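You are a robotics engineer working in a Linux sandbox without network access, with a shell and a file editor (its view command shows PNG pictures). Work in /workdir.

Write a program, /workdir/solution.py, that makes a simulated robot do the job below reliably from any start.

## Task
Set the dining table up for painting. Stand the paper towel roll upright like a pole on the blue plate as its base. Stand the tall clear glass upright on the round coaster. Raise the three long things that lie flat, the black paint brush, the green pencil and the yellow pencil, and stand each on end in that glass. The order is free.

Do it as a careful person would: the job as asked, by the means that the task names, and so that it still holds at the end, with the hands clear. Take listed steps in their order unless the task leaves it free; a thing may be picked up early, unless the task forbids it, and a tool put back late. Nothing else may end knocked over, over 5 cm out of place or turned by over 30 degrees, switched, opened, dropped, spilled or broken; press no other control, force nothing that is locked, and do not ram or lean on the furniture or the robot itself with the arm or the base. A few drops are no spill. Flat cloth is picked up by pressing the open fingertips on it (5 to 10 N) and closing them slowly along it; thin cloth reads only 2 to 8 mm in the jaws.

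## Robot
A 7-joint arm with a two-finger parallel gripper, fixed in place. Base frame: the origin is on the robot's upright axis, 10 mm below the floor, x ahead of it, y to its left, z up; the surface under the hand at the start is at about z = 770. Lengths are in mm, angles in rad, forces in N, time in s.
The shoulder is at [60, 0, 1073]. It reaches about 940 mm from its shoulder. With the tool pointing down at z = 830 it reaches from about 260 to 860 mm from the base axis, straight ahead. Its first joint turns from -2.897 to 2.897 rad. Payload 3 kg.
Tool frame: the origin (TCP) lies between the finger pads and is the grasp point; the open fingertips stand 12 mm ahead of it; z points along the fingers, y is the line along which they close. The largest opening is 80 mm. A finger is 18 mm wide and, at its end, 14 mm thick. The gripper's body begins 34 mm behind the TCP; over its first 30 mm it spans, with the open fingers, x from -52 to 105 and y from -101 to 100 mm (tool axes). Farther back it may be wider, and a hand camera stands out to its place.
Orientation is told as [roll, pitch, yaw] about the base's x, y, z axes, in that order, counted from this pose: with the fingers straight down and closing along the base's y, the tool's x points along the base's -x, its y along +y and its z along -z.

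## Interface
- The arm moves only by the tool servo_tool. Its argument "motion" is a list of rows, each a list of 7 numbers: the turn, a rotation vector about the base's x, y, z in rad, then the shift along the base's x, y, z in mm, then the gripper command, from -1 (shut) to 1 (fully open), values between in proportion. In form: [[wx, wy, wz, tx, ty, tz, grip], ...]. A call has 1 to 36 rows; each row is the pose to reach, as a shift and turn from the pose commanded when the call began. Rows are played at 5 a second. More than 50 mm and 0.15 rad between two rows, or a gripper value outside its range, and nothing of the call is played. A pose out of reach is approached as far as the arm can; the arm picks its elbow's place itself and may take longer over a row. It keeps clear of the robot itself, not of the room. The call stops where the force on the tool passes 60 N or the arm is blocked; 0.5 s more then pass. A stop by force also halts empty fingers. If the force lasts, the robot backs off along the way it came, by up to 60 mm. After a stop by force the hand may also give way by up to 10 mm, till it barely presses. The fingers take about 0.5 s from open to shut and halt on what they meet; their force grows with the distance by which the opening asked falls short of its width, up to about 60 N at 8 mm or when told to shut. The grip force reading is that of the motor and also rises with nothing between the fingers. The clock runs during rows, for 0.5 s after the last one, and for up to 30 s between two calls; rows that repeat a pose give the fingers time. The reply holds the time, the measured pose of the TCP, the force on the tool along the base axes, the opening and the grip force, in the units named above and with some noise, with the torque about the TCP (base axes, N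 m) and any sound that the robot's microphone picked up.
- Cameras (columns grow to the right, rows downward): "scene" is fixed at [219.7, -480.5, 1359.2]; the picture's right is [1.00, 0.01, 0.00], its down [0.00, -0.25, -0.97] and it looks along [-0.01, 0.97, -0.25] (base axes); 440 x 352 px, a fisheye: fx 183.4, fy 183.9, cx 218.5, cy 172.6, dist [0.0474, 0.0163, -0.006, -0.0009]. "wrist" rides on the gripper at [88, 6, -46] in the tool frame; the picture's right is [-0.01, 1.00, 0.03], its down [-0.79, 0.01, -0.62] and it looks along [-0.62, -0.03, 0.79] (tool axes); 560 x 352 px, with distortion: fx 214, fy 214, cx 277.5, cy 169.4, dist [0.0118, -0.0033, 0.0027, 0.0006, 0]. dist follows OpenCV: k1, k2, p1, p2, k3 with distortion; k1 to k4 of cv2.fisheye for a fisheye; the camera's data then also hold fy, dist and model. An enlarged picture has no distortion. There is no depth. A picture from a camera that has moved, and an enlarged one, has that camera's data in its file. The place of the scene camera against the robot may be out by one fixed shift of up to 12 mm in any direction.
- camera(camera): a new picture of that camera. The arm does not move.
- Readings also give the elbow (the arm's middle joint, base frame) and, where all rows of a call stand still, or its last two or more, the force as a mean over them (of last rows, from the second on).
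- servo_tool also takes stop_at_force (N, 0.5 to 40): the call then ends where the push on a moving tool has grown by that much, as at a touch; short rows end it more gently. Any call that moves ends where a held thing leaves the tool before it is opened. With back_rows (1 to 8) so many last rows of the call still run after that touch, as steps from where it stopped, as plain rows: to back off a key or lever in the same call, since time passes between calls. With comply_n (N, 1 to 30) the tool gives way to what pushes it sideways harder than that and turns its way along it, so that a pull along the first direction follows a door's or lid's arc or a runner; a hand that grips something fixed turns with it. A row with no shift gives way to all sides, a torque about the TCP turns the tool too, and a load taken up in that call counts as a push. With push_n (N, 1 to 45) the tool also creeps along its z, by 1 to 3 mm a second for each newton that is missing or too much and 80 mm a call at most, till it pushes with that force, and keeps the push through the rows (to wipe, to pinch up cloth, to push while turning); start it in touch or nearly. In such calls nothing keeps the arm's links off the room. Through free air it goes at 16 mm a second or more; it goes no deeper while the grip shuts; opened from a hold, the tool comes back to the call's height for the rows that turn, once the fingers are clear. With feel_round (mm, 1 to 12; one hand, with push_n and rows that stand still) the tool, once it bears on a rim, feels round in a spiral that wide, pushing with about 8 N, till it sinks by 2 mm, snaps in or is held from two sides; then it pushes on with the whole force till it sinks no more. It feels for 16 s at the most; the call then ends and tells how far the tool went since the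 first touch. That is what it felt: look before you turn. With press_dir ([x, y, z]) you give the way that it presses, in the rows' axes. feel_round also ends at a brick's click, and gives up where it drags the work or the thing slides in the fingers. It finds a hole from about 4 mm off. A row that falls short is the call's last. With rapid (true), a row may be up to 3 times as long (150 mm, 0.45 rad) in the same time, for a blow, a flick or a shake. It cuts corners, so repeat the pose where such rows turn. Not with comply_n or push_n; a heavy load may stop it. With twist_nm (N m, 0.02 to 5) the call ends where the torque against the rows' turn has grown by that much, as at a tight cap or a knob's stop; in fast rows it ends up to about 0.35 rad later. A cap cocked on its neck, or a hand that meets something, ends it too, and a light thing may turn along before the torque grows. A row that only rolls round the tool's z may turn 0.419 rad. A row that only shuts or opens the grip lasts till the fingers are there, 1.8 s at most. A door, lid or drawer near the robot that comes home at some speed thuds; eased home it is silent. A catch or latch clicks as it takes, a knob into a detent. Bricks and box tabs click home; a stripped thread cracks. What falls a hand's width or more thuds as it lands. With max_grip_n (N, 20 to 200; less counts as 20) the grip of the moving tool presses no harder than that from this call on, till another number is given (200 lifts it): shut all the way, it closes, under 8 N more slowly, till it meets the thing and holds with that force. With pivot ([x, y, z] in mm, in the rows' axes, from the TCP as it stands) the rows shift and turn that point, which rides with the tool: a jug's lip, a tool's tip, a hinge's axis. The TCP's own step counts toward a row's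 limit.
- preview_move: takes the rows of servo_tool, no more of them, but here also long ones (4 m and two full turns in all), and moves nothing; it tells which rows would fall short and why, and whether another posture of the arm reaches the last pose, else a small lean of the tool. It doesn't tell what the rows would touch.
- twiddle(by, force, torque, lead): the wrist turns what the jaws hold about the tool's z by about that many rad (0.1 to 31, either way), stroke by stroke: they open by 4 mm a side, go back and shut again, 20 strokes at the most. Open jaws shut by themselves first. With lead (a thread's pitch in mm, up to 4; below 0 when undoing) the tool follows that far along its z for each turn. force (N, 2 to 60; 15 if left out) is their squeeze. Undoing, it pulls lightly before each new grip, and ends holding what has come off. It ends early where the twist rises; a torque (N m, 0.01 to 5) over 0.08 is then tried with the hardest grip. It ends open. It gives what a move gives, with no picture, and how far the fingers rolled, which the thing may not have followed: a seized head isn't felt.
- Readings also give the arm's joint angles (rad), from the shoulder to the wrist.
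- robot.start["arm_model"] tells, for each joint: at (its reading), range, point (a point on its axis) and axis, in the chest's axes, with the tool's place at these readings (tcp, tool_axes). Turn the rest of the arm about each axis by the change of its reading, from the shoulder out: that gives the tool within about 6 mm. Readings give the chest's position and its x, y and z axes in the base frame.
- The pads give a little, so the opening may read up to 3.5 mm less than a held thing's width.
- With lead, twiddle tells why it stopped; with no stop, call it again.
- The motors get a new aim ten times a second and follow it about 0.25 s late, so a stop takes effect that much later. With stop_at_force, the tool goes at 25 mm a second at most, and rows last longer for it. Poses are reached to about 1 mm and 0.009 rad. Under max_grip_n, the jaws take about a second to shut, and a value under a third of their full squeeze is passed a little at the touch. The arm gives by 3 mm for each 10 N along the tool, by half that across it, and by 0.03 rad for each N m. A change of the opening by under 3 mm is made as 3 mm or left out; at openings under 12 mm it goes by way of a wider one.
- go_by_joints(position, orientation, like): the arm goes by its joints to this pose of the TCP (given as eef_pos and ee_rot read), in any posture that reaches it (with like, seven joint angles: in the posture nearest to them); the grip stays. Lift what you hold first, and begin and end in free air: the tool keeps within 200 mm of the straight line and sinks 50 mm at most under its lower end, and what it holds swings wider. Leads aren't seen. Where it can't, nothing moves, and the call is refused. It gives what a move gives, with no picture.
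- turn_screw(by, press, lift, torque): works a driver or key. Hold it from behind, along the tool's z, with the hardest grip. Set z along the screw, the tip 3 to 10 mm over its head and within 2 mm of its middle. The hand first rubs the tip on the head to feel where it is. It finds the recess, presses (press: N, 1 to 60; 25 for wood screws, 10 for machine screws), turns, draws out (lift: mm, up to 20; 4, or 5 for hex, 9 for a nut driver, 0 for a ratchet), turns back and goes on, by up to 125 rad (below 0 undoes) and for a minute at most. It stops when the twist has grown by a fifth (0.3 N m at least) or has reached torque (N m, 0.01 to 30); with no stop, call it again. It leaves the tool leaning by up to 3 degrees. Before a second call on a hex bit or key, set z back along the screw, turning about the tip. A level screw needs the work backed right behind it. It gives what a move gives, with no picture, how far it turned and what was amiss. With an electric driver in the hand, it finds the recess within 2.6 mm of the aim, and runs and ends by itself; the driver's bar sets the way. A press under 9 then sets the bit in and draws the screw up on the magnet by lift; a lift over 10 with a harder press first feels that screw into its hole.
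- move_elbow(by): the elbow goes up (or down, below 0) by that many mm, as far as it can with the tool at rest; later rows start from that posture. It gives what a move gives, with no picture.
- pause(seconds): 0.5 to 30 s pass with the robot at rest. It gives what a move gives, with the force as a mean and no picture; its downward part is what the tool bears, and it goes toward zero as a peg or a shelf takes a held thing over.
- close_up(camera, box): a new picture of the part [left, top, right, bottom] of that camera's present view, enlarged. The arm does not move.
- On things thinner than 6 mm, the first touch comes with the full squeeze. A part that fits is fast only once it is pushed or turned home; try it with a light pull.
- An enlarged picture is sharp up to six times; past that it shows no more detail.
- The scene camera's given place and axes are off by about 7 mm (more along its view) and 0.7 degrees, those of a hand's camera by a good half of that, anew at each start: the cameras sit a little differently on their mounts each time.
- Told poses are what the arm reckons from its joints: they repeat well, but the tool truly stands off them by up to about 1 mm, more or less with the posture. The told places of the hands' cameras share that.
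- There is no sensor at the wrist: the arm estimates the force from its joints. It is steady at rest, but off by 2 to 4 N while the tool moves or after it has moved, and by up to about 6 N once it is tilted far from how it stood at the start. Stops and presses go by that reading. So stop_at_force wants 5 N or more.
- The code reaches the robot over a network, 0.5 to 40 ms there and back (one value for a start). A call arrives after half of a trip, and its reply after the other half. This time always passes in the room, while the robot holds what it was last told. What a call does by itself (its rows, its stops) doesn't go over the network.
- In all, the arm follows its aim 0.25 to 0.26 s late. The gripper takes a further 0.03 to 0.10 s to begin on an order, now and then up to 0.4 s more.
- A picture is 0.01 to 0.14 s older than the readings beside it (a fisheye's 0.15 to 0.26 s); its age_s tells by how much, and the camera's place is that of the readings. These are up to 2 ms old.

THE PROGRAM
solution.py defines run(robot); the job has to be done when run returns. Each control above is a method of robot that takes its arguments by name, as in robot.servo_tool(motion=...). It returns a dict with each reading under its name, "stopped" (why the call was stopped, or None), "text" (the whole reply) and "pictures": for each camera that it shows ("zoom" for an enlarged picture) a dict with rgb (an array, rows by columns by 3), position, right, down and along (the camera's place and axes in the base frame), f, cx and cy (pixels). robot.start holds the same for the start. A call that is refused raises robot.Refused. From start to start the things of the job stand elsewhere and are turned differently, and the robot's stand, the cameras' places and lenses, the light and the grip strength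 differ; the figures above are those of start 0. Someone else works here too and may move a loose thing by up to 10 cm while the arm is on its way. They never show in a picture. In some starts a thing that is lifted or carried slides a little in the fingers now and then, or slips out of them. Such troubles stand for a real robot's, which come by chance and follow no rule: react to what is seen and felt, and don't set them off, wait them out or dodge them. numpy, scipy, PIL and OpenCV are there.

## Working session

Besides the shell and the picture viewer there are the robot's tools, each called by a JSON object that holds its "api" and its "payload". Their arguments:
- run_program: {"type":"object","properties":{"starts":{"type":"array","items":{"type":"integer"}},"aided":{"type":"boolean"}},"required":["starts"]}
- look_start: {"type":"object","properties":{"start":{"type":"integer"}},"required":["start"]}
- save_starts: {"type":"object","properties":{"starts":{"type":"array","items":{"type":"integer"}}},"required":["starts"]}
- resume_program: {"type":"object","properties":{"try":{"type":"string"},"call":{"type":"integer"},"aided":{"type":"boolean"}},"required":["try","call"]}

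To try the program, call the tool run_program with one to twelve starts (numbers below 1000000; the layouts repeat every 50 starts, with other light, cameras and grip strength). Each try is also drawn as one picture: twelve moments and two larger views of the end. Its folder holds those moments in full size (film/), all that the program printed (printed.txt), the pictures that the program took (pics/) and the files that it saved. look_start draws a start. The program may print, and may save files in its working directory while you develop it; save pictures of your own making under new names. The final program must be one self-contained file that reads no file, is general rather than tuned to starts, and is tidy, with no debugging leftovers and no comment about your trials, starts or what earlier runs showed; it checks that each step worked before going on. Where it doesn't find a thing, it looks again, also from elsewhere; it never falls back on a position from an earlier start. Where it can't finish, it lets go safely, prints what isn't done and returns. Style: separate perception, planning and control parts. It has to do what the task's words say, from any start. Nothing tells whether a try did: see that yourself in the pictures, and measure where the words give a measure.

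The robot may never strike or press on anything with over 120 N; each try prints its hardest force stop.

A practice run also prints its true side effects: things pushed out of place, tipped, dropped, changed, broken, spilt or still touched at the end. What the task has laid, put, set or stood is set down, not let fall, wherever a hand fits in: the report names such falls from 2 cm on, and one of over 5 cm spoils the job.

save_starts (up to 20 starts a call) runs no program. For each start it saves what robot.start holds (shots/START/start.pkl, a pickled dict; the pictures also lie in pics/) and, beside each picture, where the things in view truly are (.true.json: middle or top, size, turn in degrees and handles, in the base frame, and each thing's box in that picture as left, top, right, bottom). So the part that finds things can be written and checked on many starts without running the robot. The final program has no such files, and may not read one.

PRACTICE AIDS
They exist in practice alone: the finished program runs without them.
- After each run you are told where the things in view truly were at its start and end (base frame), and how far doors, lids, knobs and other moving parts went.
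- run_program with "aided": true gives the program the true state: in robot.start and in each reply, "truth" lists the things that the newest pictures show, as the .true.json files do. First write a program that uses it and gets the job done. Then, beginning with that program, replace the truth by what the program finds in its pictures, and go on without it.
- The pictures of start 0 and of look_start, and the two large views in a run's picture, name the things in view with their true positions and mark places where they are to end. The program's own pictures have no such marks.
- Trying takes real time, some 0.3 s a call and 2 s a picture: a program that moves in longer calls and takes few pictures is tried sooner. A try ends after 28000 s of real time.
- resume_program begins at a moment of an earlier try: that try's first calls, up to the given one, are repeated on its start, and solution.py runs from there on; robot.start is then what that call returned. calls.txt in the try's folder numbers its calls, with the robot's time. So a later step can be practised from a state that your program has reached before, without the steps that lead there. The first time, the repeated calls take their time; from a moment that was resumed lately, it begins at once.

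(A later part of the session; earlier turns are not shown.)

```bash
cd /workdir && sed -n 1,480p src/2_perception.py
```

```text
# ======================================================================================
# Perception
# ======================================================================================

AS_TOLD = Pose(np.zeros(3), np.eye(3))
GOOD_FIT = 0.5          # from this fit on (1 is perfect) a thing counts as found
IN_GLASS_FIT = 0.35     # the same for a stick that is seen through the glass


def camera_pose(picture):
    axes = np.column_stack([picture["right"], picture["down"], picture["along"]])
    return Pose(np.array(picture["position"], float), Rotation.from_matrix(axes).as_matrix())


def hand_solids(opening):
    """Corners of the convex parts of the hand that its camera can see, in the tool frame."""
    finger = [[(x, y, z) for x in (-13, 13) for y, z in part]
              for part in ([(-3, 17), (18, 17), (-3, -14), (19, -14)],
                           [(0, -10), (20, -10), (10, -50), (36, -34), (36, -50)])]
    solids = [(np.array(part) + [0, opening / 2, 0]) * [1, side, 1]
              for part in finger for side in (-1, 1)]
    return solids + [np.array(list(itertools.product((-54, 34), (-104, 104), (-36, -60))))]


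class Grid(NamedTuple):
    """A level raster: x runs along its rows and y down its columns."""
    corner: np.ndarray
    step: float
    size: tuple

    @classmethod
    def covering(cls, places, margin, step):
        places = np.reshape(places, (-1, 2))
        size = (np.ptp(places, axis=0) + 2 * margin) / step
        return cls(places.min(0) - margin, step, (int(size[0]) + 1, int(size[1]) + 1))

    def place(self, cells):
        return self.corner + self.step * np.asarray(cells)

    def near(self, outline, margin):
        """Which cells lie within the margin of a convex outline."""
        outside = np.ones(self.size[::-1], np.uint8)
        corners = (np.reshape(outline, (-1, 2)) - self.corner) / self.step
        cv2.fillConvexPoly(outside, np.int32(np.rint(corners)), 0)
        return cv2.distanceTransform(outside, cv2.DIST_L2, 5) * self.step <= margin


class View:
    """A picture without distortion, in logarithmic colours, and where it was taken from."""

    def __init__(self, picture, correction=AS_TOLD):
        self.colour = np.log(np.asarray(picture["rgb"], np.float32) + 12)
        self.lens = np.array([[picture["f"], 0, picture["cx"]],
                              [0, picture.get("fy", picture["f"]), picture["cy"]], [0, 0, 1]])
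        self.told = camera_pose(picture)
        self.pose = self.told.carrying(correction)
        self.clear = np.ones(self.colour.shape[:2], np.float32)

    def pixels(self, points):
        seen = self.pose.to_own(points) @ self.lens.T
        centre, depth = self.lens[:2, 2], seen[..., 2:]
        return centre + (seen[..., :2] - depth * centre) / np.maximum(depth, 2.0)

    def without(self, solids):
        """This view, leaving out what some convex solids cover."""
        view = copy.copy(self)
        view.clear = self.clear.copy()
        for solid in solids:
            ahead = solid[self.pose.to_own(solid)[:, 2] > 0]
            if len(ahead):
                cv2.fillConvexPoly(view.clear, cv2.convexHull(np.int32(self.pixels(ahead))), 0)
        return view

    def sample(self, image, points):
        """Values of an image of this view's size at points in the room."""
        columns, rows = np.moveaxis(self.pixels(points), -1, 0)
        return ndimage.map_coordinates(image, [rows, columns], order=1)

    def sees(self, points):
        return self.sample(self.clear, points) > 0.99

    def from_above(self, image, grid, z):
        """The image laid onto a level plane, and how finely each cell is seen (0: not at all)."""
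        plane = np.column_stack([[grid.step, 0, 0], [0, grid.step, 0],
                                 at_height(grid.corner, z) - self.pose.p])
        mapping = self.lens @ self.pose.R.T @ plane
        rows, columns = np.indices(self.clear.shape, np.float32)
        a, b, c = np.float32(-self.pose.R[2] @ np.linalg.inv(self.lens))
        fall = a * columns + b * rows + c
        fineness = fall * np.float32(self.lens[0, 0] / max(self.pose.p[2] - z, 1.0))
        flags = cv2.INTER_LINEAR | cv2.WARP_INVERSE_MAP
        return (cv2.warpPerspective(image, mapping, grid.size, None, flags, cv2.BORDER_REPLICATE),
                cv2.warpPerspective(self.clear * (fall > 0.25) * fineness, mapping, grid.size,
                                    None, flags))


class Eyes:
    """Takes views with the hand's camera."""

    def __init__(self, robot):
        self.robot = robot
        self.whole = View(robot.start["pictures"]["wrist"])
        tool, camera = tool_pose(robot.start), self.whole.told
        self.mount = Pose(tool.to_own(camera.p), tool.R.T @ camera.R)
        self.correction = AS_TOLD
        self.size = np.array(self.whole.clear.shape[::-1])

    def field(self, tool):
        """The camera's field of view at a pose of the tool."""
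        view = copy.copy(self.whole)
        view.pose = tool.carrying(self.mount)
        return view

    def _close_up(self, low, high):
        reply = self.robot.close_up(camera="wrist", box=[int(edge) for edge in (*low, *high)])
        return View(reply["pictures"]["zoom"], self.correction)

    def quarters(self):
        """Four enlarged views that cover the whole field."""
        corners = np.array(list(itertools.product((0.0, 0.48), repeat=2)))
        return [self._close_up(low * self.size, (low + 0.52) * self.size) for low in corners]

    def aimed_at(self, tool, points):
        """An enlarged view of the points."""
        pixels = self.field(tool).pixels(points)
        low = np.clip(pixels.min(0), 0, self.size - 120)
        return self._close_up(low, np.clip(pixels.max(0), low + 120, self.size))


def blurred(image, sigma):
    return cv2.GaussianBlur(image, (0, 0), sigma)


def brightness(view):
    return view.colour.mean(-1)


# ---- the table's height and the camera's true place ----------------------------------------

def grain_matches(views, table, search):
    """Spots of the wood's grain found in two views: both views' numbers and the two rays."""
    grid, half = Grid.covering([(-150, -1050), (1150, 1050)], 0, 2.0), 10
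    wide = half + int(search / grid.step)
    plans = []
    for view in views:
        plan, fineness = view.from_above(brightness(view), grid, table)
        plan = np.clip(128 + 700 * (plan - blurred(plan, 4)), 0, 255).astype(np.uint8)
        plans.append((plan, cv2.erode(np.uint8(fineness > 0.45), np.ones((2 * wide + 3,) * 2),
                                      borderValue=0)))
    matches = []
    for i, j in itertools.combinations(range(len(views)), 2):
        (first, in_first), (second, in_second) = plans[i], plans[j]
        x, y, width, height = cv2.boundingRect(in_first & in_second)
        if min(width, height) < 10 or np.linalg.norm(views[i].pose.p - views[j].pose.p) < 20:
            continue
        box = np.s_[y:y + height, x:x + width]
        spots = cv2.goodFeaturesToTrack(first[box], 40, 0.01, 16, blockSize=11,
                                        mask=in_first[box] & in_second[box])
        for u, v in [] if spots is None else np.int32(spots[:, 0]) + (x, y):
            fit = cv2.matchTemplate(second[v - wide:v + wide + 1, u - wide:u + wide + 1],
                                    first[v - half:v + half + 1, u - half:u + half + 1],
                                    cv2.TM_CCOEFF_NORMED)
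            best, cell = peak(fit)
            if best > 0.7 and 0 < cell.min() and cell.max() < len(fit) - 1:
                places = grid.place([(u, v), cell + (u, v) - (wide - half)])
                matches.append(((i, j), [views[k].pose.to_own(at_height(xy, table))
                                         for k, xy in zip((i, j), places)]))
    return matches


def peak(image):
    """The greatest value of an image and its column and row, to a fraction of a cell."""
    _, best, _, (u, v) = cv2.minMaxLoc(image)
    cell = np.array([u, v], float)
    for axis, near in enumerate((image[v, max(u - 1, 0):u + 2], image[max(v - 1, 0):v + 2, u])):
        if len(near) == 3:
            cell[axis] += (near[2] - near[0]) / max(4 * near[1] - 2 * (near[0] + near[2]), 1e-9)
    return best, cell


def calibrate(views, table, doubt):
    """Makes the views agree on the wood's grain, given the table's height to within `doubt`.
    Returns that height, the outline of what was seen of the table and the camera's true pose
    against the told one; or None."""
    guess = state = np.array([0, 0, 0, 0, 0, 0, table], float)
    spread = np.array([3.0, 3.0, 7.0, 0.006, 0.006, 0.006, doubt])
    for search in (40.0, 14.0, 6.0):
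        matches = grain_matches(views, state[6], search)
        if len(matches) < 60:
            return None
        numbers, rays = map(np.array, zip(*matches))
        told_p = np.array([view.told.p for view in views])[numbers]
        told_R = np.array([view.told.R for view in views])[numbers]

        def on_table(state):
            eyes = told_p + told_R @ state[:3]
            ways = np.einsum("mkij,mkj->mki", told_R, rays @ turn(state[3:6]).T)
            return (eyes + ways * (state[6] - eyes[..., 2:]) / ways[..., 2:])[..., :2]

        def misfit(state, tolerance):
            apart = np.diff(on_table(state), axis=1)
            apart /= np.sqrt(1 + (apart ** 2).sum(-1, keepdims=True) / tolerance ** 2)
            return np.append(apart * np.sqrt(100 / len(apart)), (state - guess) / spread)

        for tolerance in (search, search / 3):
            state = optimize.least_squares(misfit, state, x_scale=spread, args=(tolerance,)).x
        correction = Pose(state[:3], turn(state[3:6]))
        for view in views:
            view.pose = view.told.carrying(correction)
    places = on_table(state)
    agreed = places[np.linalg.norm(places[:, 0] - places[:, 1], axis=1) < 2.0, 0]
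    agreed = agreed[(np.linalg.norm(agreed[:, None] - agreed, axis=-1) < 70).sum(1) > 3]
    if len(agreed) < 60:
        return None
    return state[6], cv2.convexHull(np.float32(agreed)), correction


# ---- things on the table ---------------------------------------------------------------------

def ramp(values, low, high):
    return np.clip((values - low) / (high - low), 0, 1)


def coolness(view):
    return blurred(view.colour[..., 2] - view.colour[..., 0], 0.8)


def blueness(view):
    return ramp(coolness(view), 0.15, 0.5)


def paints_of(name):
    """Two features; only this pencil's paint stands out against wood in both."""
    mixes = {GREEN: [(-1, 1, 0), (-1, 0.4, 0)], YELLOW: [(0, 1.4, -1), (1, 0.4, -1)]}[name]
    return [lambda view, mix=mix: view.colour @ mix for mix in np.float32(mixes)]


def mosaic(views, feature, grid, z):
    """The mean of a feature over the views on a level plane, and where it is known."""
    total = weight = 0.0
    for view in views:
        plan, fineness = view.from_above(feature(view), grid, z)
        total, weight = total + plan * fineness ** 2, weight + fineness ** 2
    return total / (weight + 1e-9), np.float32(weight > 0.02)


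def offsets(reach, step):
    """The cells of a square filter, as complex numbers in mm from its middle."""
    line = step * np.arange(-int(reach / step) - 1, int(reach / step) + 2)
    return line + 1j * line[:, None]


def filtered(image, kernel):
    return cv2.filter2D(np.float32(image), -1, np.float32(kernel), borderType=cv2.BORDER_CONSTANT)


def known_mean(plan, known, kernel, least):
    """Mean of what is known under a kernel round each cell; it fades where less than the
    share `least` is known."""
    kernel = kernel / kernel.sum()
    return filtered(plan * known, kernel) / np.maximum(filtered(known, kernel), least)


def band_mean(plan, known, step, inner, outer):
    radius = np.abs(offsets(outer, step))
    band = ramp(radius, inner - step, inner) - ramp(radius, outer, outer + step)
    return known_mean(plan, known, band, 0.15)


def edge_map(plan, known, step, radius):
    """For each cell, how well a feature (0 to 1) ends at a circle round it (up to 1)."""
    inside = band_mean(2 * plan - 1, known, step, radius - 6, radius - 0.5)
    outside = band_mean(1 - 2 * plan, known, step, radius + 0.5, radius + 6)
    return np.sqrt(np.maximum(inside, 0) * np.maximum(outside, 0))


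def ring_map(views, grid, z, radii):
    """For each cell, how clearly the views show a thin dark ring with one of these radii round
    it (up to 1)."""
    total = weight = 0.0
    for view in views:
        plan, fineness = view.from_above(brightness(view), grid, z)
        fineness = np.minimum(cv2.erode(fineness, np.ones((3, 3))), 1.0) ** 2
        plan = blurred(plan, 1.0)
        bend = np.stack([cv2.Sobel(plan, -1, 2, 0) - cv2.Sobel(plan, -1, 0, 2),
                         2 * cv2.Sobel(plan, -1, 1, 1)])
        total = total + bend * (fineness / (cv2.magnitude(*bend) + 0.04))
        weight = weight + fineness
    cells, fits = offsets(max(radii) + grid.step, grid.step), []
    for radius in radii:
        ring = ramp(np.abs(np.abs(cells) - radius), grid.step, 0)
        ring = ring / ring.sum() * np.exp(2j * np.angle(cells))
        fits.append((filtered(total[0], ring.real) + filtered(total[1], ring.imag))
                    / np.hypot(filtered(weight, np.abs(ring)), 0.2))
    return np.max(fits, 0)


def round_thing_map(views, name, grid, z):
    """For each cell, how well the views show the thing's top there, at the height z."""
    if name in RING:
        doubt = np.linspace(-1.8, 1.8, 7) if name == GLASS else np.zeros(1)
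        return ring_map(views, grid, z, RING[name] + doubt)
    if name == PLATE:
        return edge_map(*mosaic(views, blueness, grid, z), grid.step, RADIUS[PLATE])
    dark, known = mosaic(views, lambda view: ramp(brightness(view), 4.8, 4.3), grid, z)
    paper = band_mean(1 - dark, known, grid.step, CORE_RADIUS + 6, RADIUS[ROLL] - 8)
    return edge_map(dark, known, grid.step, CORE_RADIUS) ** 1.4 * ramp(paper, 0.6, 0.85)


def roll_body_map(views, grid, table, area):
    """For each cell, how far all views agree on a pale column standing there."""
    plan, known = mosaic(views, coolness, grid, table)
    wood = min(np.percentile(np.append(plan[area & (known > 0)], 0.0), 40), -0.1)

    def paleness(view):
        return (ramp(coolness(view), 0.85 * wood, 0.5 * wood) * (1 - blueness(view))
                * ramp(brightness(view), 4.2, 4.6) - 0.5)

    layers = [mosaic(views, paleness, grid, table + height) for height in (5, 40, 90, 160, 250)]
    return (np.mean([band_mean(*layer, grid.step, 0.0, RADIUS[ROLL]) for layer in layers], 0) * 1.4
            - band_mean(*layers[0], grid.step, RADIUS[ROLL] + 6, RADIUS[ROLL] + 30) * 0.6)


def painted(paints, width):
    """Where all paint features stand out in stripes under `width` cells wide (0 to 1)."""
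    patch = np.ones((int(width / 2) * 2 + 1,) * 2)
    stripes = [cv2.morphologyEx(paint, cv2.MORPH_TOPHAT, patch) for paint in paints]
    return ramp(np.min(stripes, 0), 0.06, 0.24)


def blackness(view):
    red = view.colour[..., 0]
    return ramp(np.float32(np.percentile(red[::4, ::4], 70)) - red, 0.3, 0.9)


def stick_plan(views, name, grid, table):
    """Where a lying stick's colour shows (0 to 1), and where that is known."""
    z = table + 0.6 * HEIGHT[name]
    if name == BRUSH:
        return mosaic(views, blackness, grid, z)
    paints, (known, _) = zip(*(mosaic(views, paint, grid, z) for paint in paints_of(name)))
    return painted(np.where(known, paints, 9), 15 / grid.step), known


def stick_pattern(name, cells):
    """Weights of the places (along + 1j * across) at which the stick's colour should show,
    and of some parts round them in which it should not."""
    along, across = cells.real, cells.imag
    if name == BRUSH:
        ends = np.maximum(BRUSH_OUTLINE[0, 0] - along, along - BRUSH_OUTLINE[-1, 0])
        outside = np.maximum(np.abs(across) - np.interp(along, *BRUSH_OUTLINE.T), ends)
        band = (FERRULE[0] < along) & (along < FERRULE[1])
        parts = [(outside < 0) & ~band, ((outside > 0) | band) & (outside < 10)]
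    else:
        half = PAINTED / 2
        boxes = [(0, 0, half, 3), (0, -7, half, 2.5), (0, 7, half, 2.5),
                 (-half - 20, 0, 20, 3), (half + 20, 0, 20, 3)]
        parts = [(np.abs(along - x) < long) & (np.abs(across - y) < wide)
                 for x, y, long, wide in boxes]
    return np.array([part / part.sum() for part in parts])


def fit_stick(views, name, table, guess, share=0.9):
    """How well a stick fits near a guess (up to 1), and its place.  The fit fades where less
    than that share of the stick is in view."""
    grid = Grid.covering(guess.xy, LENGTH[name] / 2 + 45, 0.8)
    plan, known = stick_plan(views, name, grid, table)
    images = blurred(plan * known, 1.0), blurred(known, 1.0)
    cells = offsets(LENGTH[name] / 2 + 22, 1.3)
    pattern = stick_pattern(name, cells)
    cells, pattern = cells[pattern.any(0)], pattern[:, pattern.any(0)]

    def misfit(change):
        places = cells * np.exp(1j * (guess.heading + change[2] / 60))
        u, v = guess.xy + change[:2] - grid.corner
        where = np.array([places.imag + v, places.real + u]) / grid.step
        shown, seen = (pattern @ ndimage.map_coordinates(image, where, order=1) for image in images)
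        inside, *around = shown / np.maximum(seen, [share] + [0.2] * (len(seen) - 1))
        return (np.mean(around) + max(around)) / 2 - inside

    best = optimize.minimize(misfit, np.zeros(3), method="Nelder-Mead", options={
        "initial_simplex": np.vstack([np.zeros(3), 3 * np.eye(3)]), "xatol": 0.05, "fatol": 1e-4})
    return -best.fun, Thing(guess.xy + best.x[:2], guess.heading + best.x[2] / 60)


def whole_pencil(views, table, paint):
    """The pencil whose painted part lies as `paint`: its middle is nearer to the eraser."""
    way = level(paint.heading)
    ends = (at_height(paint.xy, table + 4)
            + np.multiply.outer(np.outer([1, -1], PAINTED / 2 + np.arange(3, 20)), way))
    cool = sum(view.sample(coolness(view), ends).mean(1) * view.sees(ends).all() for view in views)
    return Thing(paint.xy + 4.5 * np.sign(cool[0] - cool[1]) * way[:2], paint.heading)


def search_stick(views, name, grid, table, area):
    plan, known = stick_plan(views, name, grid, table)
    cells = offsets(LENGTH[name] / 2 + 22, grid.step)
    found = []
    for heading in np.arange(72) * np.pi / (36 if name == BRUSH else 72):
        inside, *around = stick_pattern(name, cells * np.exp(-1j * heading))
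        fit, cell = peak(area * filtered(plan * known, inside - np.mean(around, 0)))
        found.append((fit, Thing(grid.place(cell), heading)))
    fit, thing = fit_stick(views, name, table, best_of(found)[1])
    return fit, thing if name == BRUSH else whole_pencil(views, table, thing)


def best_of(found):
    return max(found, key=lambda pair: pair[0])


def screens(world, name):
    """The solids that may hide a thing or be taken for it."""
    others = {ROLL: [], PLATE: [ROLL], GLASS: [ROLL], COASTER: [ROLL, PLATE]}
    solids = [world.solid_of(other) for other in others.get(name, [ROLL, PLATE, GLASS])
              if other in world.things]
    if name == COASTER and GLASS in world.things:
        solids.append(np.vstack([world.top_of(GLASS) + circle(RADIUS[GLASS] + 4),
                                 world.foot_of(GLASS) + circle(GLASS_FOOT)]))
    return solids


def search(views, world, name, outline, margin):
    """How well a thing fits at its likeliest place within `margin` of an outline, and that
    place."""
    views = [view.without(screens(world, name)) for view in views]
    wide = np.ptp(np.reshape(outline, (-1, 2)), axis=0).max() + 2 * margin > 600
    step = 2.0 if name in STICKS else 1.5 if wide else 1.0
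    grid = Grid.covering(outline, margin + RADIUS.get(name, 110.0) + 15, step)
    area = grid.near(outline, margin)
    if name in STICKS:
        return search_stick(views, name, grid, world.table, area)
    foot = world.foot_of(name)[2] if name in world.things else world.table
    fit, cell = peak(area * round_thing_map(views, name, grid, foot + HEIGHT[name]))
    return fit, Thing(grid.place(cell))


def find_near(views, world, name, margin):
    """A thing within `margin` of where it was last known to be, or None."""
    fit, thing = search(views, world, name, world.things[name].xy, margin)
    return thing if fit > GOOD_FIT else None


def find_on_table(views, world, name):
    """A thing anywhere on the table, or None.  The roll's place is only rough."""
    if name == ROLL:
        grid = Grid.covering(world.outline, 250.0, 6.0)
        places = grid.place(np.dstack(np.meshgrid(*map(range, grid.size))))
        area = (grid.near(world.outline, 120.0)
                & (np.linalg.norm(places - SHOULDER[:2], axis=-1) < 1020.0))
        fit, cell = peak(area * roll_body_map(views, grid, world.table, area))
        thing = Thing(grid.place(cell))
    else:
        fit, thing = search(views, world, name, world.outline, 80.0)
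    return thing if fit > GOOD_FIT else None


def still_there(view, world, name):
    """Whether a thing under the hand is where it was, as far as the hand lets that be seen."""
    last = world.things[name]
    if name not in STICKS:
        thing = find_near([view], world, name, 40.0)
        return thing is not None and distance(thing.xy, last.xy) < RADIUS[name] / 7
    view = view.without(screens(world, name))
    line = np.outer(np.linspace(-0.4, 0.4, 20) * LENGTH[name], level(last.heading))
    if view.sees(world.top_of(name) + line).mean() < 0.35:
        return True
    fit, thing = fit_stick([view], name, world.table, last, 0.45)
    along, across, _ = turn([0, 0, -last.heading]) @ at_height(thing.xy - last.xy, 0)
    return (fit > 0.8 * GOOD_FIT and abs(along) < 25 and abs(across) < 6
            and abs(thing.heading - last.heading) < 0.08)


def search_in_glass(views, world, name):
    """How well a stick fits standing in the glass, and its ends from the glass's foot."""
    foot = world.foot_of(GLASS)
    lows = np.vstack([circle(0, 1), circle(8, 6), circle(15, 12), circle(22, 18)])
    rims = np.vstack([circle(0, 1), circle(10, 12), circle(20, 24), circle(29.5, 48)])
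    ways = rims - lows[:, None] + (HEIGHT[GLASS] - GLASS_FLOOR) * UP
    ways /= np.linalg.norm(ways, axis=-1, keepdims=True)
    lows = np.broadcast_to(lows[:, None] + GLASS_FLOOR * UP, ways.shape).reshape(-1, 3)
```

```bash
cd /workdir && sed -n 480,500p src/2_perception.py && cat src/5_job.py
```

```text
    lows = np.broadcast_to(lows[:, None] + GLASS_FLOOR * UP, ways.shape).reshape(-1, 3)
    ways = ways.reshape(-1, 3)
    coloured = np.r_[20:120:8, 172:216:4] if name == BRUSH else np.r_[26:150:6]
    points = foot + lows[:, None] + coloured[:, None] * ways[:, None]
    shown = seen = 0.0
    for view in views:
        fineness = view.lens[0, 0] / view.pose.to_own(world.top_of(GLASS))[2]
        image = (blackness(view) if name == BRUSH else
                 painted([blurred(paint(view), 0.8) for paint in paints_of(name)], 16 * fineness))
        shown = shown + view.sample(blurred(image, 1.5 * fineness) * view.clear, points).mean(1)
        seen = seen + view.sample(view.clear, points).mean(1)
    fits = shown / np.maximum(seen, 0.7 * len(views))
    best = np.argmax(fits)
    return fits[best], lows[best] + np.outer([0, LENGTH[name]], ways[best])


# ======================================================================================
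# The job
# ======================================================================================

OVERVIEWS = np.radians([-70, -35, 0, 35, 70])
# Further views of the table, as arguments of Planner.cross_view; the first three cover most.
CROSS_VIEWS = [(-0.35, 640, -np.pi / 2, 0.45), (0.0, 700, 0.0, 0.75), (0.35, 640, np.pi / 2, 0.45),
               (0.6, 780, 0.0, 0.9), (0.0, 420, np.pi, 0.45), (-0.6, 780, 0.0, 0.9),
               (-0.9, 520, 0.0, 0.6), (0.9, 520, 0.0, 0.6)]
CENTRED = {ROLL: 20.0, GLASS: 12.0}     # how far each may stand off the middle of its base
HELD_WIDTH = {ROLL: (46, 64), GLASS: (65, 74), BRUSH: (45, 56), GREEN: (3, 10), YELLOW: (3, 10)}
TRIES, ROUNDS = 6, 3


class Scout:
    """Carries the camera about and keeps what is known of the table up to date."""

    def __init__(self, arm, eyes, planner, world):
        self.arm, self.eyes, self.planner, self.world = arm, eyes, planner, world

    # ---- taking views --------------------------------------------------------------------

    def _past_hand(self, view):
        solids, load = hand_solids(self.arm.width), self.arm.load
        if len(load):
            corners = np.array(list(itertools.product((-1.5, 1.5), repeat=3)))
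            solids.append((load[:, None, :3] + load[:, None, 3:] * corners).reshape(-1, 3))
        return view.without([self.arm.pose.to_base(solid) for solid in solids])

    def wide_views(self):
        return [self._past_hand(view) for view in self.eyes.quarters()]

    def view_of(self, name, spare=35.0):
        """An enlarged view of a thing's known place, from where the camera is."""
        world = self.world
        points = world.top_of(name) + circle(RADIUS.get(name, 100.0) + spare)
        if name == GLASS:
            points = np.vstack([points, world.solid_of(GLASS, 20.0)])
        return self._past_hand(self.eyes.aimed_at(self.arm.pose, points))

    def look_at(self, name, near=(), slanted=False, unlike=()):
        """Goes where a thing's known place is seen well, and otherwise than in the views
        `unlike`, if it can be with a posture like those in `near`."""
        self.arm.travel(self.world, self.planner.viewpoints(
            self.world, name, [self.arm.joints, *near], self.arm.load, slanted,
            [view.pose.p for view in unlike]))
        return self.view_of(name)

    def _views_from(self, moves):
        try:
            self.arm.travel(self.world, moves)
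        except Trouble:
            return []
        return self.wide_views()

    def _cross_views(self, place):
        return self._views_from(self.planner.cross_view(self.world, *place, self.arm.joints))

    # ---- the table -----------------------------------------------------------------------

    def _calibrate(self, views, table, doubt):
        result = calibrate(views, table, doubt)
        if result is None:
            raise Trouble("the table was not found")
        self.world.table, self.world.outline, self.eyes.correction = result

    def _felt_table(self):
        """The table's height by touch, or None."""
        arm, world = self.arm, self.world
        moves = self.planner.table_touches(world, arm.joints)
        for _ in range(3):
            above, touch = arm.travel(world, moves).poses
            height = arm.touch_down(touch, 18.0)
            arm.move(above)
            if height is not None and height < 12.0:
                return world.table + height - TOUCH_LEAD
            moves = [move for move in moves if distance(move.poses[0].p, above.p) > 100]
        return None

    def survey(self):
        """Finds the table, how the camera truly sits, and the things."""
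        world, views = self.world, []
        for direction in OVERVIEWS[::-1 if bearing(self.arm.pose.p) > 0 else 1]:
            views += self._views_from(self.planner.overview(world, direction, self.arm.joints))
        self._calibrate(views, ROUGH_TABLE, 15.0)
        for place in CROSS_VIEWS[:3]:
            views += self._cross_views(place)
        self._calibrate(views, ROUGH_TABLE, 15.0)
        for name in (ROLL, GLASS, PLATE, COASTER, *STICKS):
            thing = find_on_table(views, world, name)
            if thing:
                world.things[name] = thing
            if not thing or name in BASE_OF:
                attempt(self.locate, name)
        table = self._felt_table()
        if table is not None:
            self._calibrate(views, table, 0.3)

    # ---- finding things ------------------------------------------------------------------

    def _search_table(self, name):
        """Looks the whole table over for a thing; True if it was found."""
        world, views = self.world, []
        world.things.pop(name, None)
        for place in CROSS_VIEWS:
            views += self._cross_views(place)
            thing = views and find_on_table(views, world, name)
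            if thing:
                world.things[name] = thing
                world.standing.pop(name, None)
                return True
        return False

    def locate(self, name, near=(), slanted=False):
        """Finds a thing's exact place."""
        world, misses = self.world, []
        for _ in range(7):
            if name not in world.things or len(misses) == 3:
                misses = []
                if not self._search_table(name):
                    break
            last = world.things[name]
            view = self.look_at(name, near, slanted, misses)
            thing = find_near([view], world, name, 110.0)
            if thing and distance(thing.xy, last.xy) < 25.0:
                world.things[name] = thing
                return
            thing = thing or find_near(self.wide_views(), world, name, 200.0) or last
            if distance(thing.xy, last.xy) < 25.0:
                misses.append(view)
            world.things[name] = thing
        world.things.pop(name, None)
        raise Trouble(f"the {name} was not found")

    def confirm(self, name):
        if not still_there(self.view_of(name), self.world, name):
            raise Trouble(f"the {name} is no longer where it was")

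    def confirm_base(self, name):
        """Makes sure that the base of the carried roll or glass isn't seen in another place."""
        base = BASE_OF[name]
        thing = find_near([self.view_of(base, 110.0)], self.world, base, 130.0)
        if thing and distance(thing.xy, self.world.things[base].xy) > 9.0:
            self.world.things[base] = thing
            raise Trouble(f"the {base} is no longer where it was")

    # ---- judging the result --------------------------------------------------------------

    def stands_on_base(self, name):
        """Looks at the roll or the glass and at its base."""
        self.locate(BASE_OF[name], slanted=self.world.overlaps_base(name))
        self.locate(name)
        return self.world.off_base(name) < CENTRED[name]

    def seen_in_glass(self, names):
        """Looks into the glass from several sides for some sticks and returns those that it
        saw there.  Notes how the sticks in it stand."""
        world, views, seen = self.world, [], set()
        while GLASS in world.things and len(views) < 4 and not seen >= set(names):
            views.append(self.look_at(GLASS, slanted=True, unlike=views))
            for name in {*names, *world.standing} if len(views) > 1 else ():
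                fit, ends = search_in_glass(views[-2:], world, name)
                if fit > IN_GLASS_FIT:
                    world.standing[name] = ends
                    seen.add(name)
        return seen & set(names)

    def stands_in_glass(self, name):
        """A stick that was felt to bear on the glass's floor may be hidden by the others, so it
        counts unless it turns up on the table.  One that was lost has to be seen."""
        was_put_in = name in self.world.standing
        if was_put_in and self.seen_in_glass([name]):
            return True
        if name in self.world.things or self._search_table(name):
            return False
        if was_put_in or self.seen_in_glass([name]):
            return True
        raise Trouble(f"the {name} was not found")


def attempt(step, *arguments):
    """The result of a step, or None after trouble, which is printed."""
    try:
        return step(*arguments)
    except Trouble as trouble:
        print(*arguments, trouble, sep=": ")
        return None


class Job:
    """Moves the things, checks each step and tries again where one went wrong."""

    def __init__(self, robot):
        eyes = Eyes(robot)
        self.world = World(ROUGH_TABLE)
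        self.planner = Planner(Kinematics(robot.start), eyes.mount)
        self.arm = Arm(robot, self.planner)
        self.scout = Scout(self.arm, eyes, self.planner, self.world)
        self.hold = None        # the grasp by which a thing has been lifted
        self.leeway = {ROLL: 5.0, GLASS: 8.0}       # how early each may touch its base

    # ---- gripping and letting go ---------------------------------------------------------

    def _approach(self, name, pick):
        self.arm.open_to(OPENING[name])
        self.arm.travel(self.world, [pick])
        self.scout.confirm(name)

    def _check_width(self, least, most):
        if not least < self.arm.width < most:
            raise Trouble(f"the fingers stand {self.arm.width:.0f} mm apart")

    def _release(self, name):
        """Lets go in two stages, so that the thing settles between the fingers."""
        width = self.arm.width
        for more in (6.0, 14.0):
            self.arm.open_to(min(width + more, OPENING[name]))
        self.hold, self.arm.load = None, NO_LOAD

    def _withdraw(self):
        self.arm.follow(self.arm.aim.raised(STICK_HOVER), speed=60.0)
        self.arm.open_to(80.0)

    def recover(self, name):
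        """Sets what is still held on the bare table and takes the hand out of the way."""
        arm = self.arm
        if self.hold and arm.holds_something():
            attempt(self._lay_aside if name in STICKS else self._carry_aside, name)
        if arm.holds_something():
            if self.hold:
                arm.touch_down(arm.aim, arm.aim.p[2] - self.world.table)
            self._release(name)
        self.hold, arm.load = None, NO_LOAD
        self._withdraw()

    # ---- the roll and the glass ----------------------------------------------------------

    def _take_column(self, name, pick):
        self._approach(name, pick)
        met = self.arm.touch_down(pick.poses[-1], 0.0)
        if met is not None and met > 4.0:
            raise Trouble("the fingers met something on their way down")
        if name == GLASS:
            self.scout.confirm(name)
        self.arm.grip(35.0)
        self._check_width(*HELD_WIDTH[name])
        self.hold = pick

    def _note_column(self, name):
        top = self.arm.pose.to_base(held_column(name, self.hold.tilt, self.hold.side))
        self.world.things[name] = Thing(top[:2])

    def _carry_column(self, name, goals, higher=0.0):
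        """Brings the held roll or glass over the first of the goals to which there is a way, and
        returns the pose in which it should bear there."""
        arm, world = self.arm, self.world
        carries = (self.planner.column_carry(world, name, goal, self.hold, arm.aim, arm.joints)
                   for goal in goals)
        carry = next(filter(None, carries), None)
        if not carry:
            raise Trouble("there is no way to carry it")
        lifted, *way = (pose.raised(higher) for pose in carry.poses[:-1])
        try:
            arm.move(lifted, speed=50.0)
            self._check_width(*HELD_WIDTH[name])
            arm.carry(way)
            self._check_width(*HELD_WIDTH[name])
        finally:
            self._note_column(name)
        return carry.poses[-1]

    def _carry_aside(self, name):
        """Brings the roll or glass, which may hang lower than planned, over the bare table."""
        world, here = self.world, self.world.things[name].xy
        if Obstacles(world, without=[name]).column_gap(here[None], RADIUS[name]) < 3.0:
            self._carry_column(name, self.planner.free_spots(world, name, here)[:12], CLEARANCE)
        else:
            self.arm.move(self.arm.aim.raised(5.0))

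    def _fetch_roll(self):
        """Brings a roll that is too far away to be gripped a little nearer."""
        arm = self.arm
        move = self.planner.roll_tipping(self.world, arm.joints)
        if not move:
            raise Trouble("it is out of the hand's reach")
        _, hook, tipped, lifted, stood = move.poses
        self._approach(ROLL, move)
        arm.feel(hook.raised(10.0), hook)
        if arm.pose.p[2] > hook.p[2] + 7.0:
            raise Trouble("the fingertip did not get into its core")
        arm.feel(tipped, force=15.0)
        arm.grip(35.0)
        self._check_width(*HELD_WIDTH[ROLL])
        self.hold = move
        arm.move(arm.aim.raised(10.0), lifted, speed=30.0)
        self._note_column(ROLL)
        arm.touch_down(stood, 10.0)
        self._release(ROLL)
        self._withdraw()

    def move_column(self, name):
        """Takes the roll or the glass onto its base, or else to a better place."""
        world = self.world
        step = self.planner.column_step(world, name, self.arm.joints)
        if not step and name == ROLL:
            self._fetch_roll()
            return
        if not step or (name == GLASS and world.standing):
            raise Trouble("no grasp brings it onto its base")
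        pick, goal = step
        self._take_column(name, pick)
        end = self._carry_column(name, [goal])
        onto_base = world.overlaps_base(name)
        if onto_base:
            self.scout.confirm_base(name)
        height = self.arm.touch_down(end, 10.0)
        self._check_width(*HELD_WIDTH[name])
        if height is None or (onto_base and not -4.0 < height < self.leeway[name]):
            self.leeway[name] += 3.0
            raise Trouble("it does not bear where it should")
        self._release(name)
        self._withdraw()

    # ---- the long things -----------------------------------------------------------------

    def _fingers_to_table(self, pose):
        height = self.arm.touch_down(pose, 8.0)
        if height is None or height > 4.5:
            raise Trouble("the fingers did not come down on the table")
        self.arm.move(self.arm.aim.raised(0.4))

    def _take_stick(self, name, pick):
        arm, world = self.arm, self.world
        self._approach(name, pick)
        self._fingers_to_table(pick.poses[-1])
        arm.grip(50.0)
        least, most = HELD_WIDTH[name]
        limits = least if pick.back == HOLD_FROM_MIDDLE[name] else 3.0, most
        self._check_width(*limits)
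        end_for_end = turn([0, 0, world.things.pop(name).heading - pick.heading])
        held = held_stick(name, pick.tilt, pick.back).carrying(Pose(np.zeros(3), end_for_end))
        self.hold, arm.load = pick, stick_balls(name, held)
        arm.move(pick.poses[0])
        self._check_width(*limits)

    def _lay_stick(self, name, moves):
        move = self.arm.travel(self.world, moves)
        self.arm.touch_down(move.poses[-1], 8.0)
        self._release(name)
        middle = move.poses[-1].p + move.back * level(move.heading)
        self.world.things[name] = Thing(middle[:2], move.heading)
        self._withdraw()

    def _lay_aside(self, name):
        self.arm.follow(self.arm.aim.raised(STICK_HOVER))
        self._lay_stick(name, self.planner.ways_down(self.world, name, self.hold, self.arm.joints))

    def shift_stick(self, name, final):
        """Lays a hemmed-in stick where it can be picked up in the world `final`, or draws one
        that is out of reach nearer."""
        shift = self.planner.stick_shift(self.world, final, name, self.arm.joints)
        if shift:
            self._take_stick(name, shift[0])
            self._lay_stick(name, shift[1:])
        else:
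            self._rake(name)
        self.scout.locate(name)

    def _rake(self, name):
        arm, world = self.arm, self.world
        rake = self.planner.rake(world, name, arm.joints)
        if not rake:
            raise Trouble("it is out of the hand's reach")
        _, down, drawn = rake.poses
        self._approach(name, rake)
        self._fingers_to_table(down)
        arm.feel(arm.aim.raised(1.0), arm.aim.shifted(drawn.p - down.p + UP), force=12.0)
        last = world.things[name]
        world.things[name] = Thing(last.xy + (arm.pose.p - down.p)[:2], last.heading)
        self._withdraw()

    def make_room(self, name):
        """Moves a stick away from where the roll or the glass would hem it in."""
        def final():
            return self.world.with_placed(ROLL).with_placed(GLASS).with_upright(GREEN)

        def stays_free():
            return self.planner.stick_pick(final(), name, self.arm.joints)

        if name not in self.world.things or not stays_free():
            self.scout.locate(name)
            if not stays_free():
                self.shift_stick(name, final())

    def _insert(self, name):
        """Lowers the held stick into the glass and lets go once it stands on its floor."""
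        arm, world = self.arm, self.world
        moves = self.planner.insertions(world, name, self.hold.tilt)
        self.scout.locate(GLASS, [move.joints for move in moves[:1]])
        moves = self.planner.insertions(world, name, self.hold.tilt, [arm.joints])
        for _ in range(3):
            move = arm.travel(world, moves)
            above, _, end, away = move.poses
            height = arm.touch_down(end, 10.0)
            self._check_width(*HELD_WIDTH[name])
            if height is not None and -6.0 < height < 17.0:
                arm.move(arm.aim.raised(0.5))
                self._release(name)
                world.standing = world.with_upright(name).standing
                arm.move(arm.aim.shifted(away.p - end.p), speed=60.0)
                self._withdraw()
                return
            print(f"{name}: it did not come down on the glass's floor")
            arm.move(above)
            moves = [other for other in moves if other is not move]
        raise Trouble("it does not go into the glass")

    def move_stick(self, name):
        """Takes a stick into the glass, or else to a better place."""
        self.scout.locate(name)
        pick = self.planner.stick_pick(self.world, name, self.arm.joints)
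        if pick:
            self._take_stick(name, pick)
            self._insert(name)
        else:
            self.shift_stick(name, self.world)

    # ---- the whole -----------------------------------------------------------------------

    def _carefully(self, step, name):
        """Runs a step that touches things; True if it went through."""
        try:
            step(name)
        except Trouble as trouble:
            print(f"{name}: {trouble}")
            attempt(self.recover, name)
            return False
        return True

    def achieve(self, name):
        """Moves a thing till it is seen to stand where it should; True if it does."""
        stands, move = ((self.scout.stands_in_glass, self.move_stick) if name in STICKS
                        else (self.scout.stands_on_base, self.move_column))
        for tries in range(TRIES + 1):
            done = attempt(stands, name)
            if done or done is None or tries == TRIES:
                return bool(done)
            self._carefully(move, name)

    def undone(self):
        """What does not stand where it should, after a new look at everything."""
        scout, put_in = self.scout, list(self.world.standing)
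        done = {name for name in BASE_OF if attempt(scout.stands_on_base, name)}
        done |= attempt(scout.seen_in_glass, put_in) or set()
        done |= {name for name in put_in
                 if name not in done and attempt(scout.stands_in_glass, name)}
        return [name for name in (ROLL, GLASS, *STICKS) if name not in done]

    def work(self):
        """Does the job and returns the things that it could not bring to their places."""
        todo = [ROLL, GLASS, *STICKS]
        attempt(self.scout.survey)
        if self.world.outline is None:
            return todo
        if set(RADIUS) <= set(self.world.things):
            for name in STICKS:
                any(self._carefully(self.make_room, name) for _ in range(TRIES))
        for rounds_left in reversed(range(ROUNDS)):
            for name in todo:
                if name in STICKS and GLASS not in self.world.things:
                    break
                if not self.achieve(name) and name == GLASS and rounds_left:
                    break
            todo = self.undone()
            if not todo:
                break
        return todo


def run(robot):
    undone = Job(robot).work()
    print("Not in place: " + ", ".join(undone) if undone else "The table is set up for painting.")
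```

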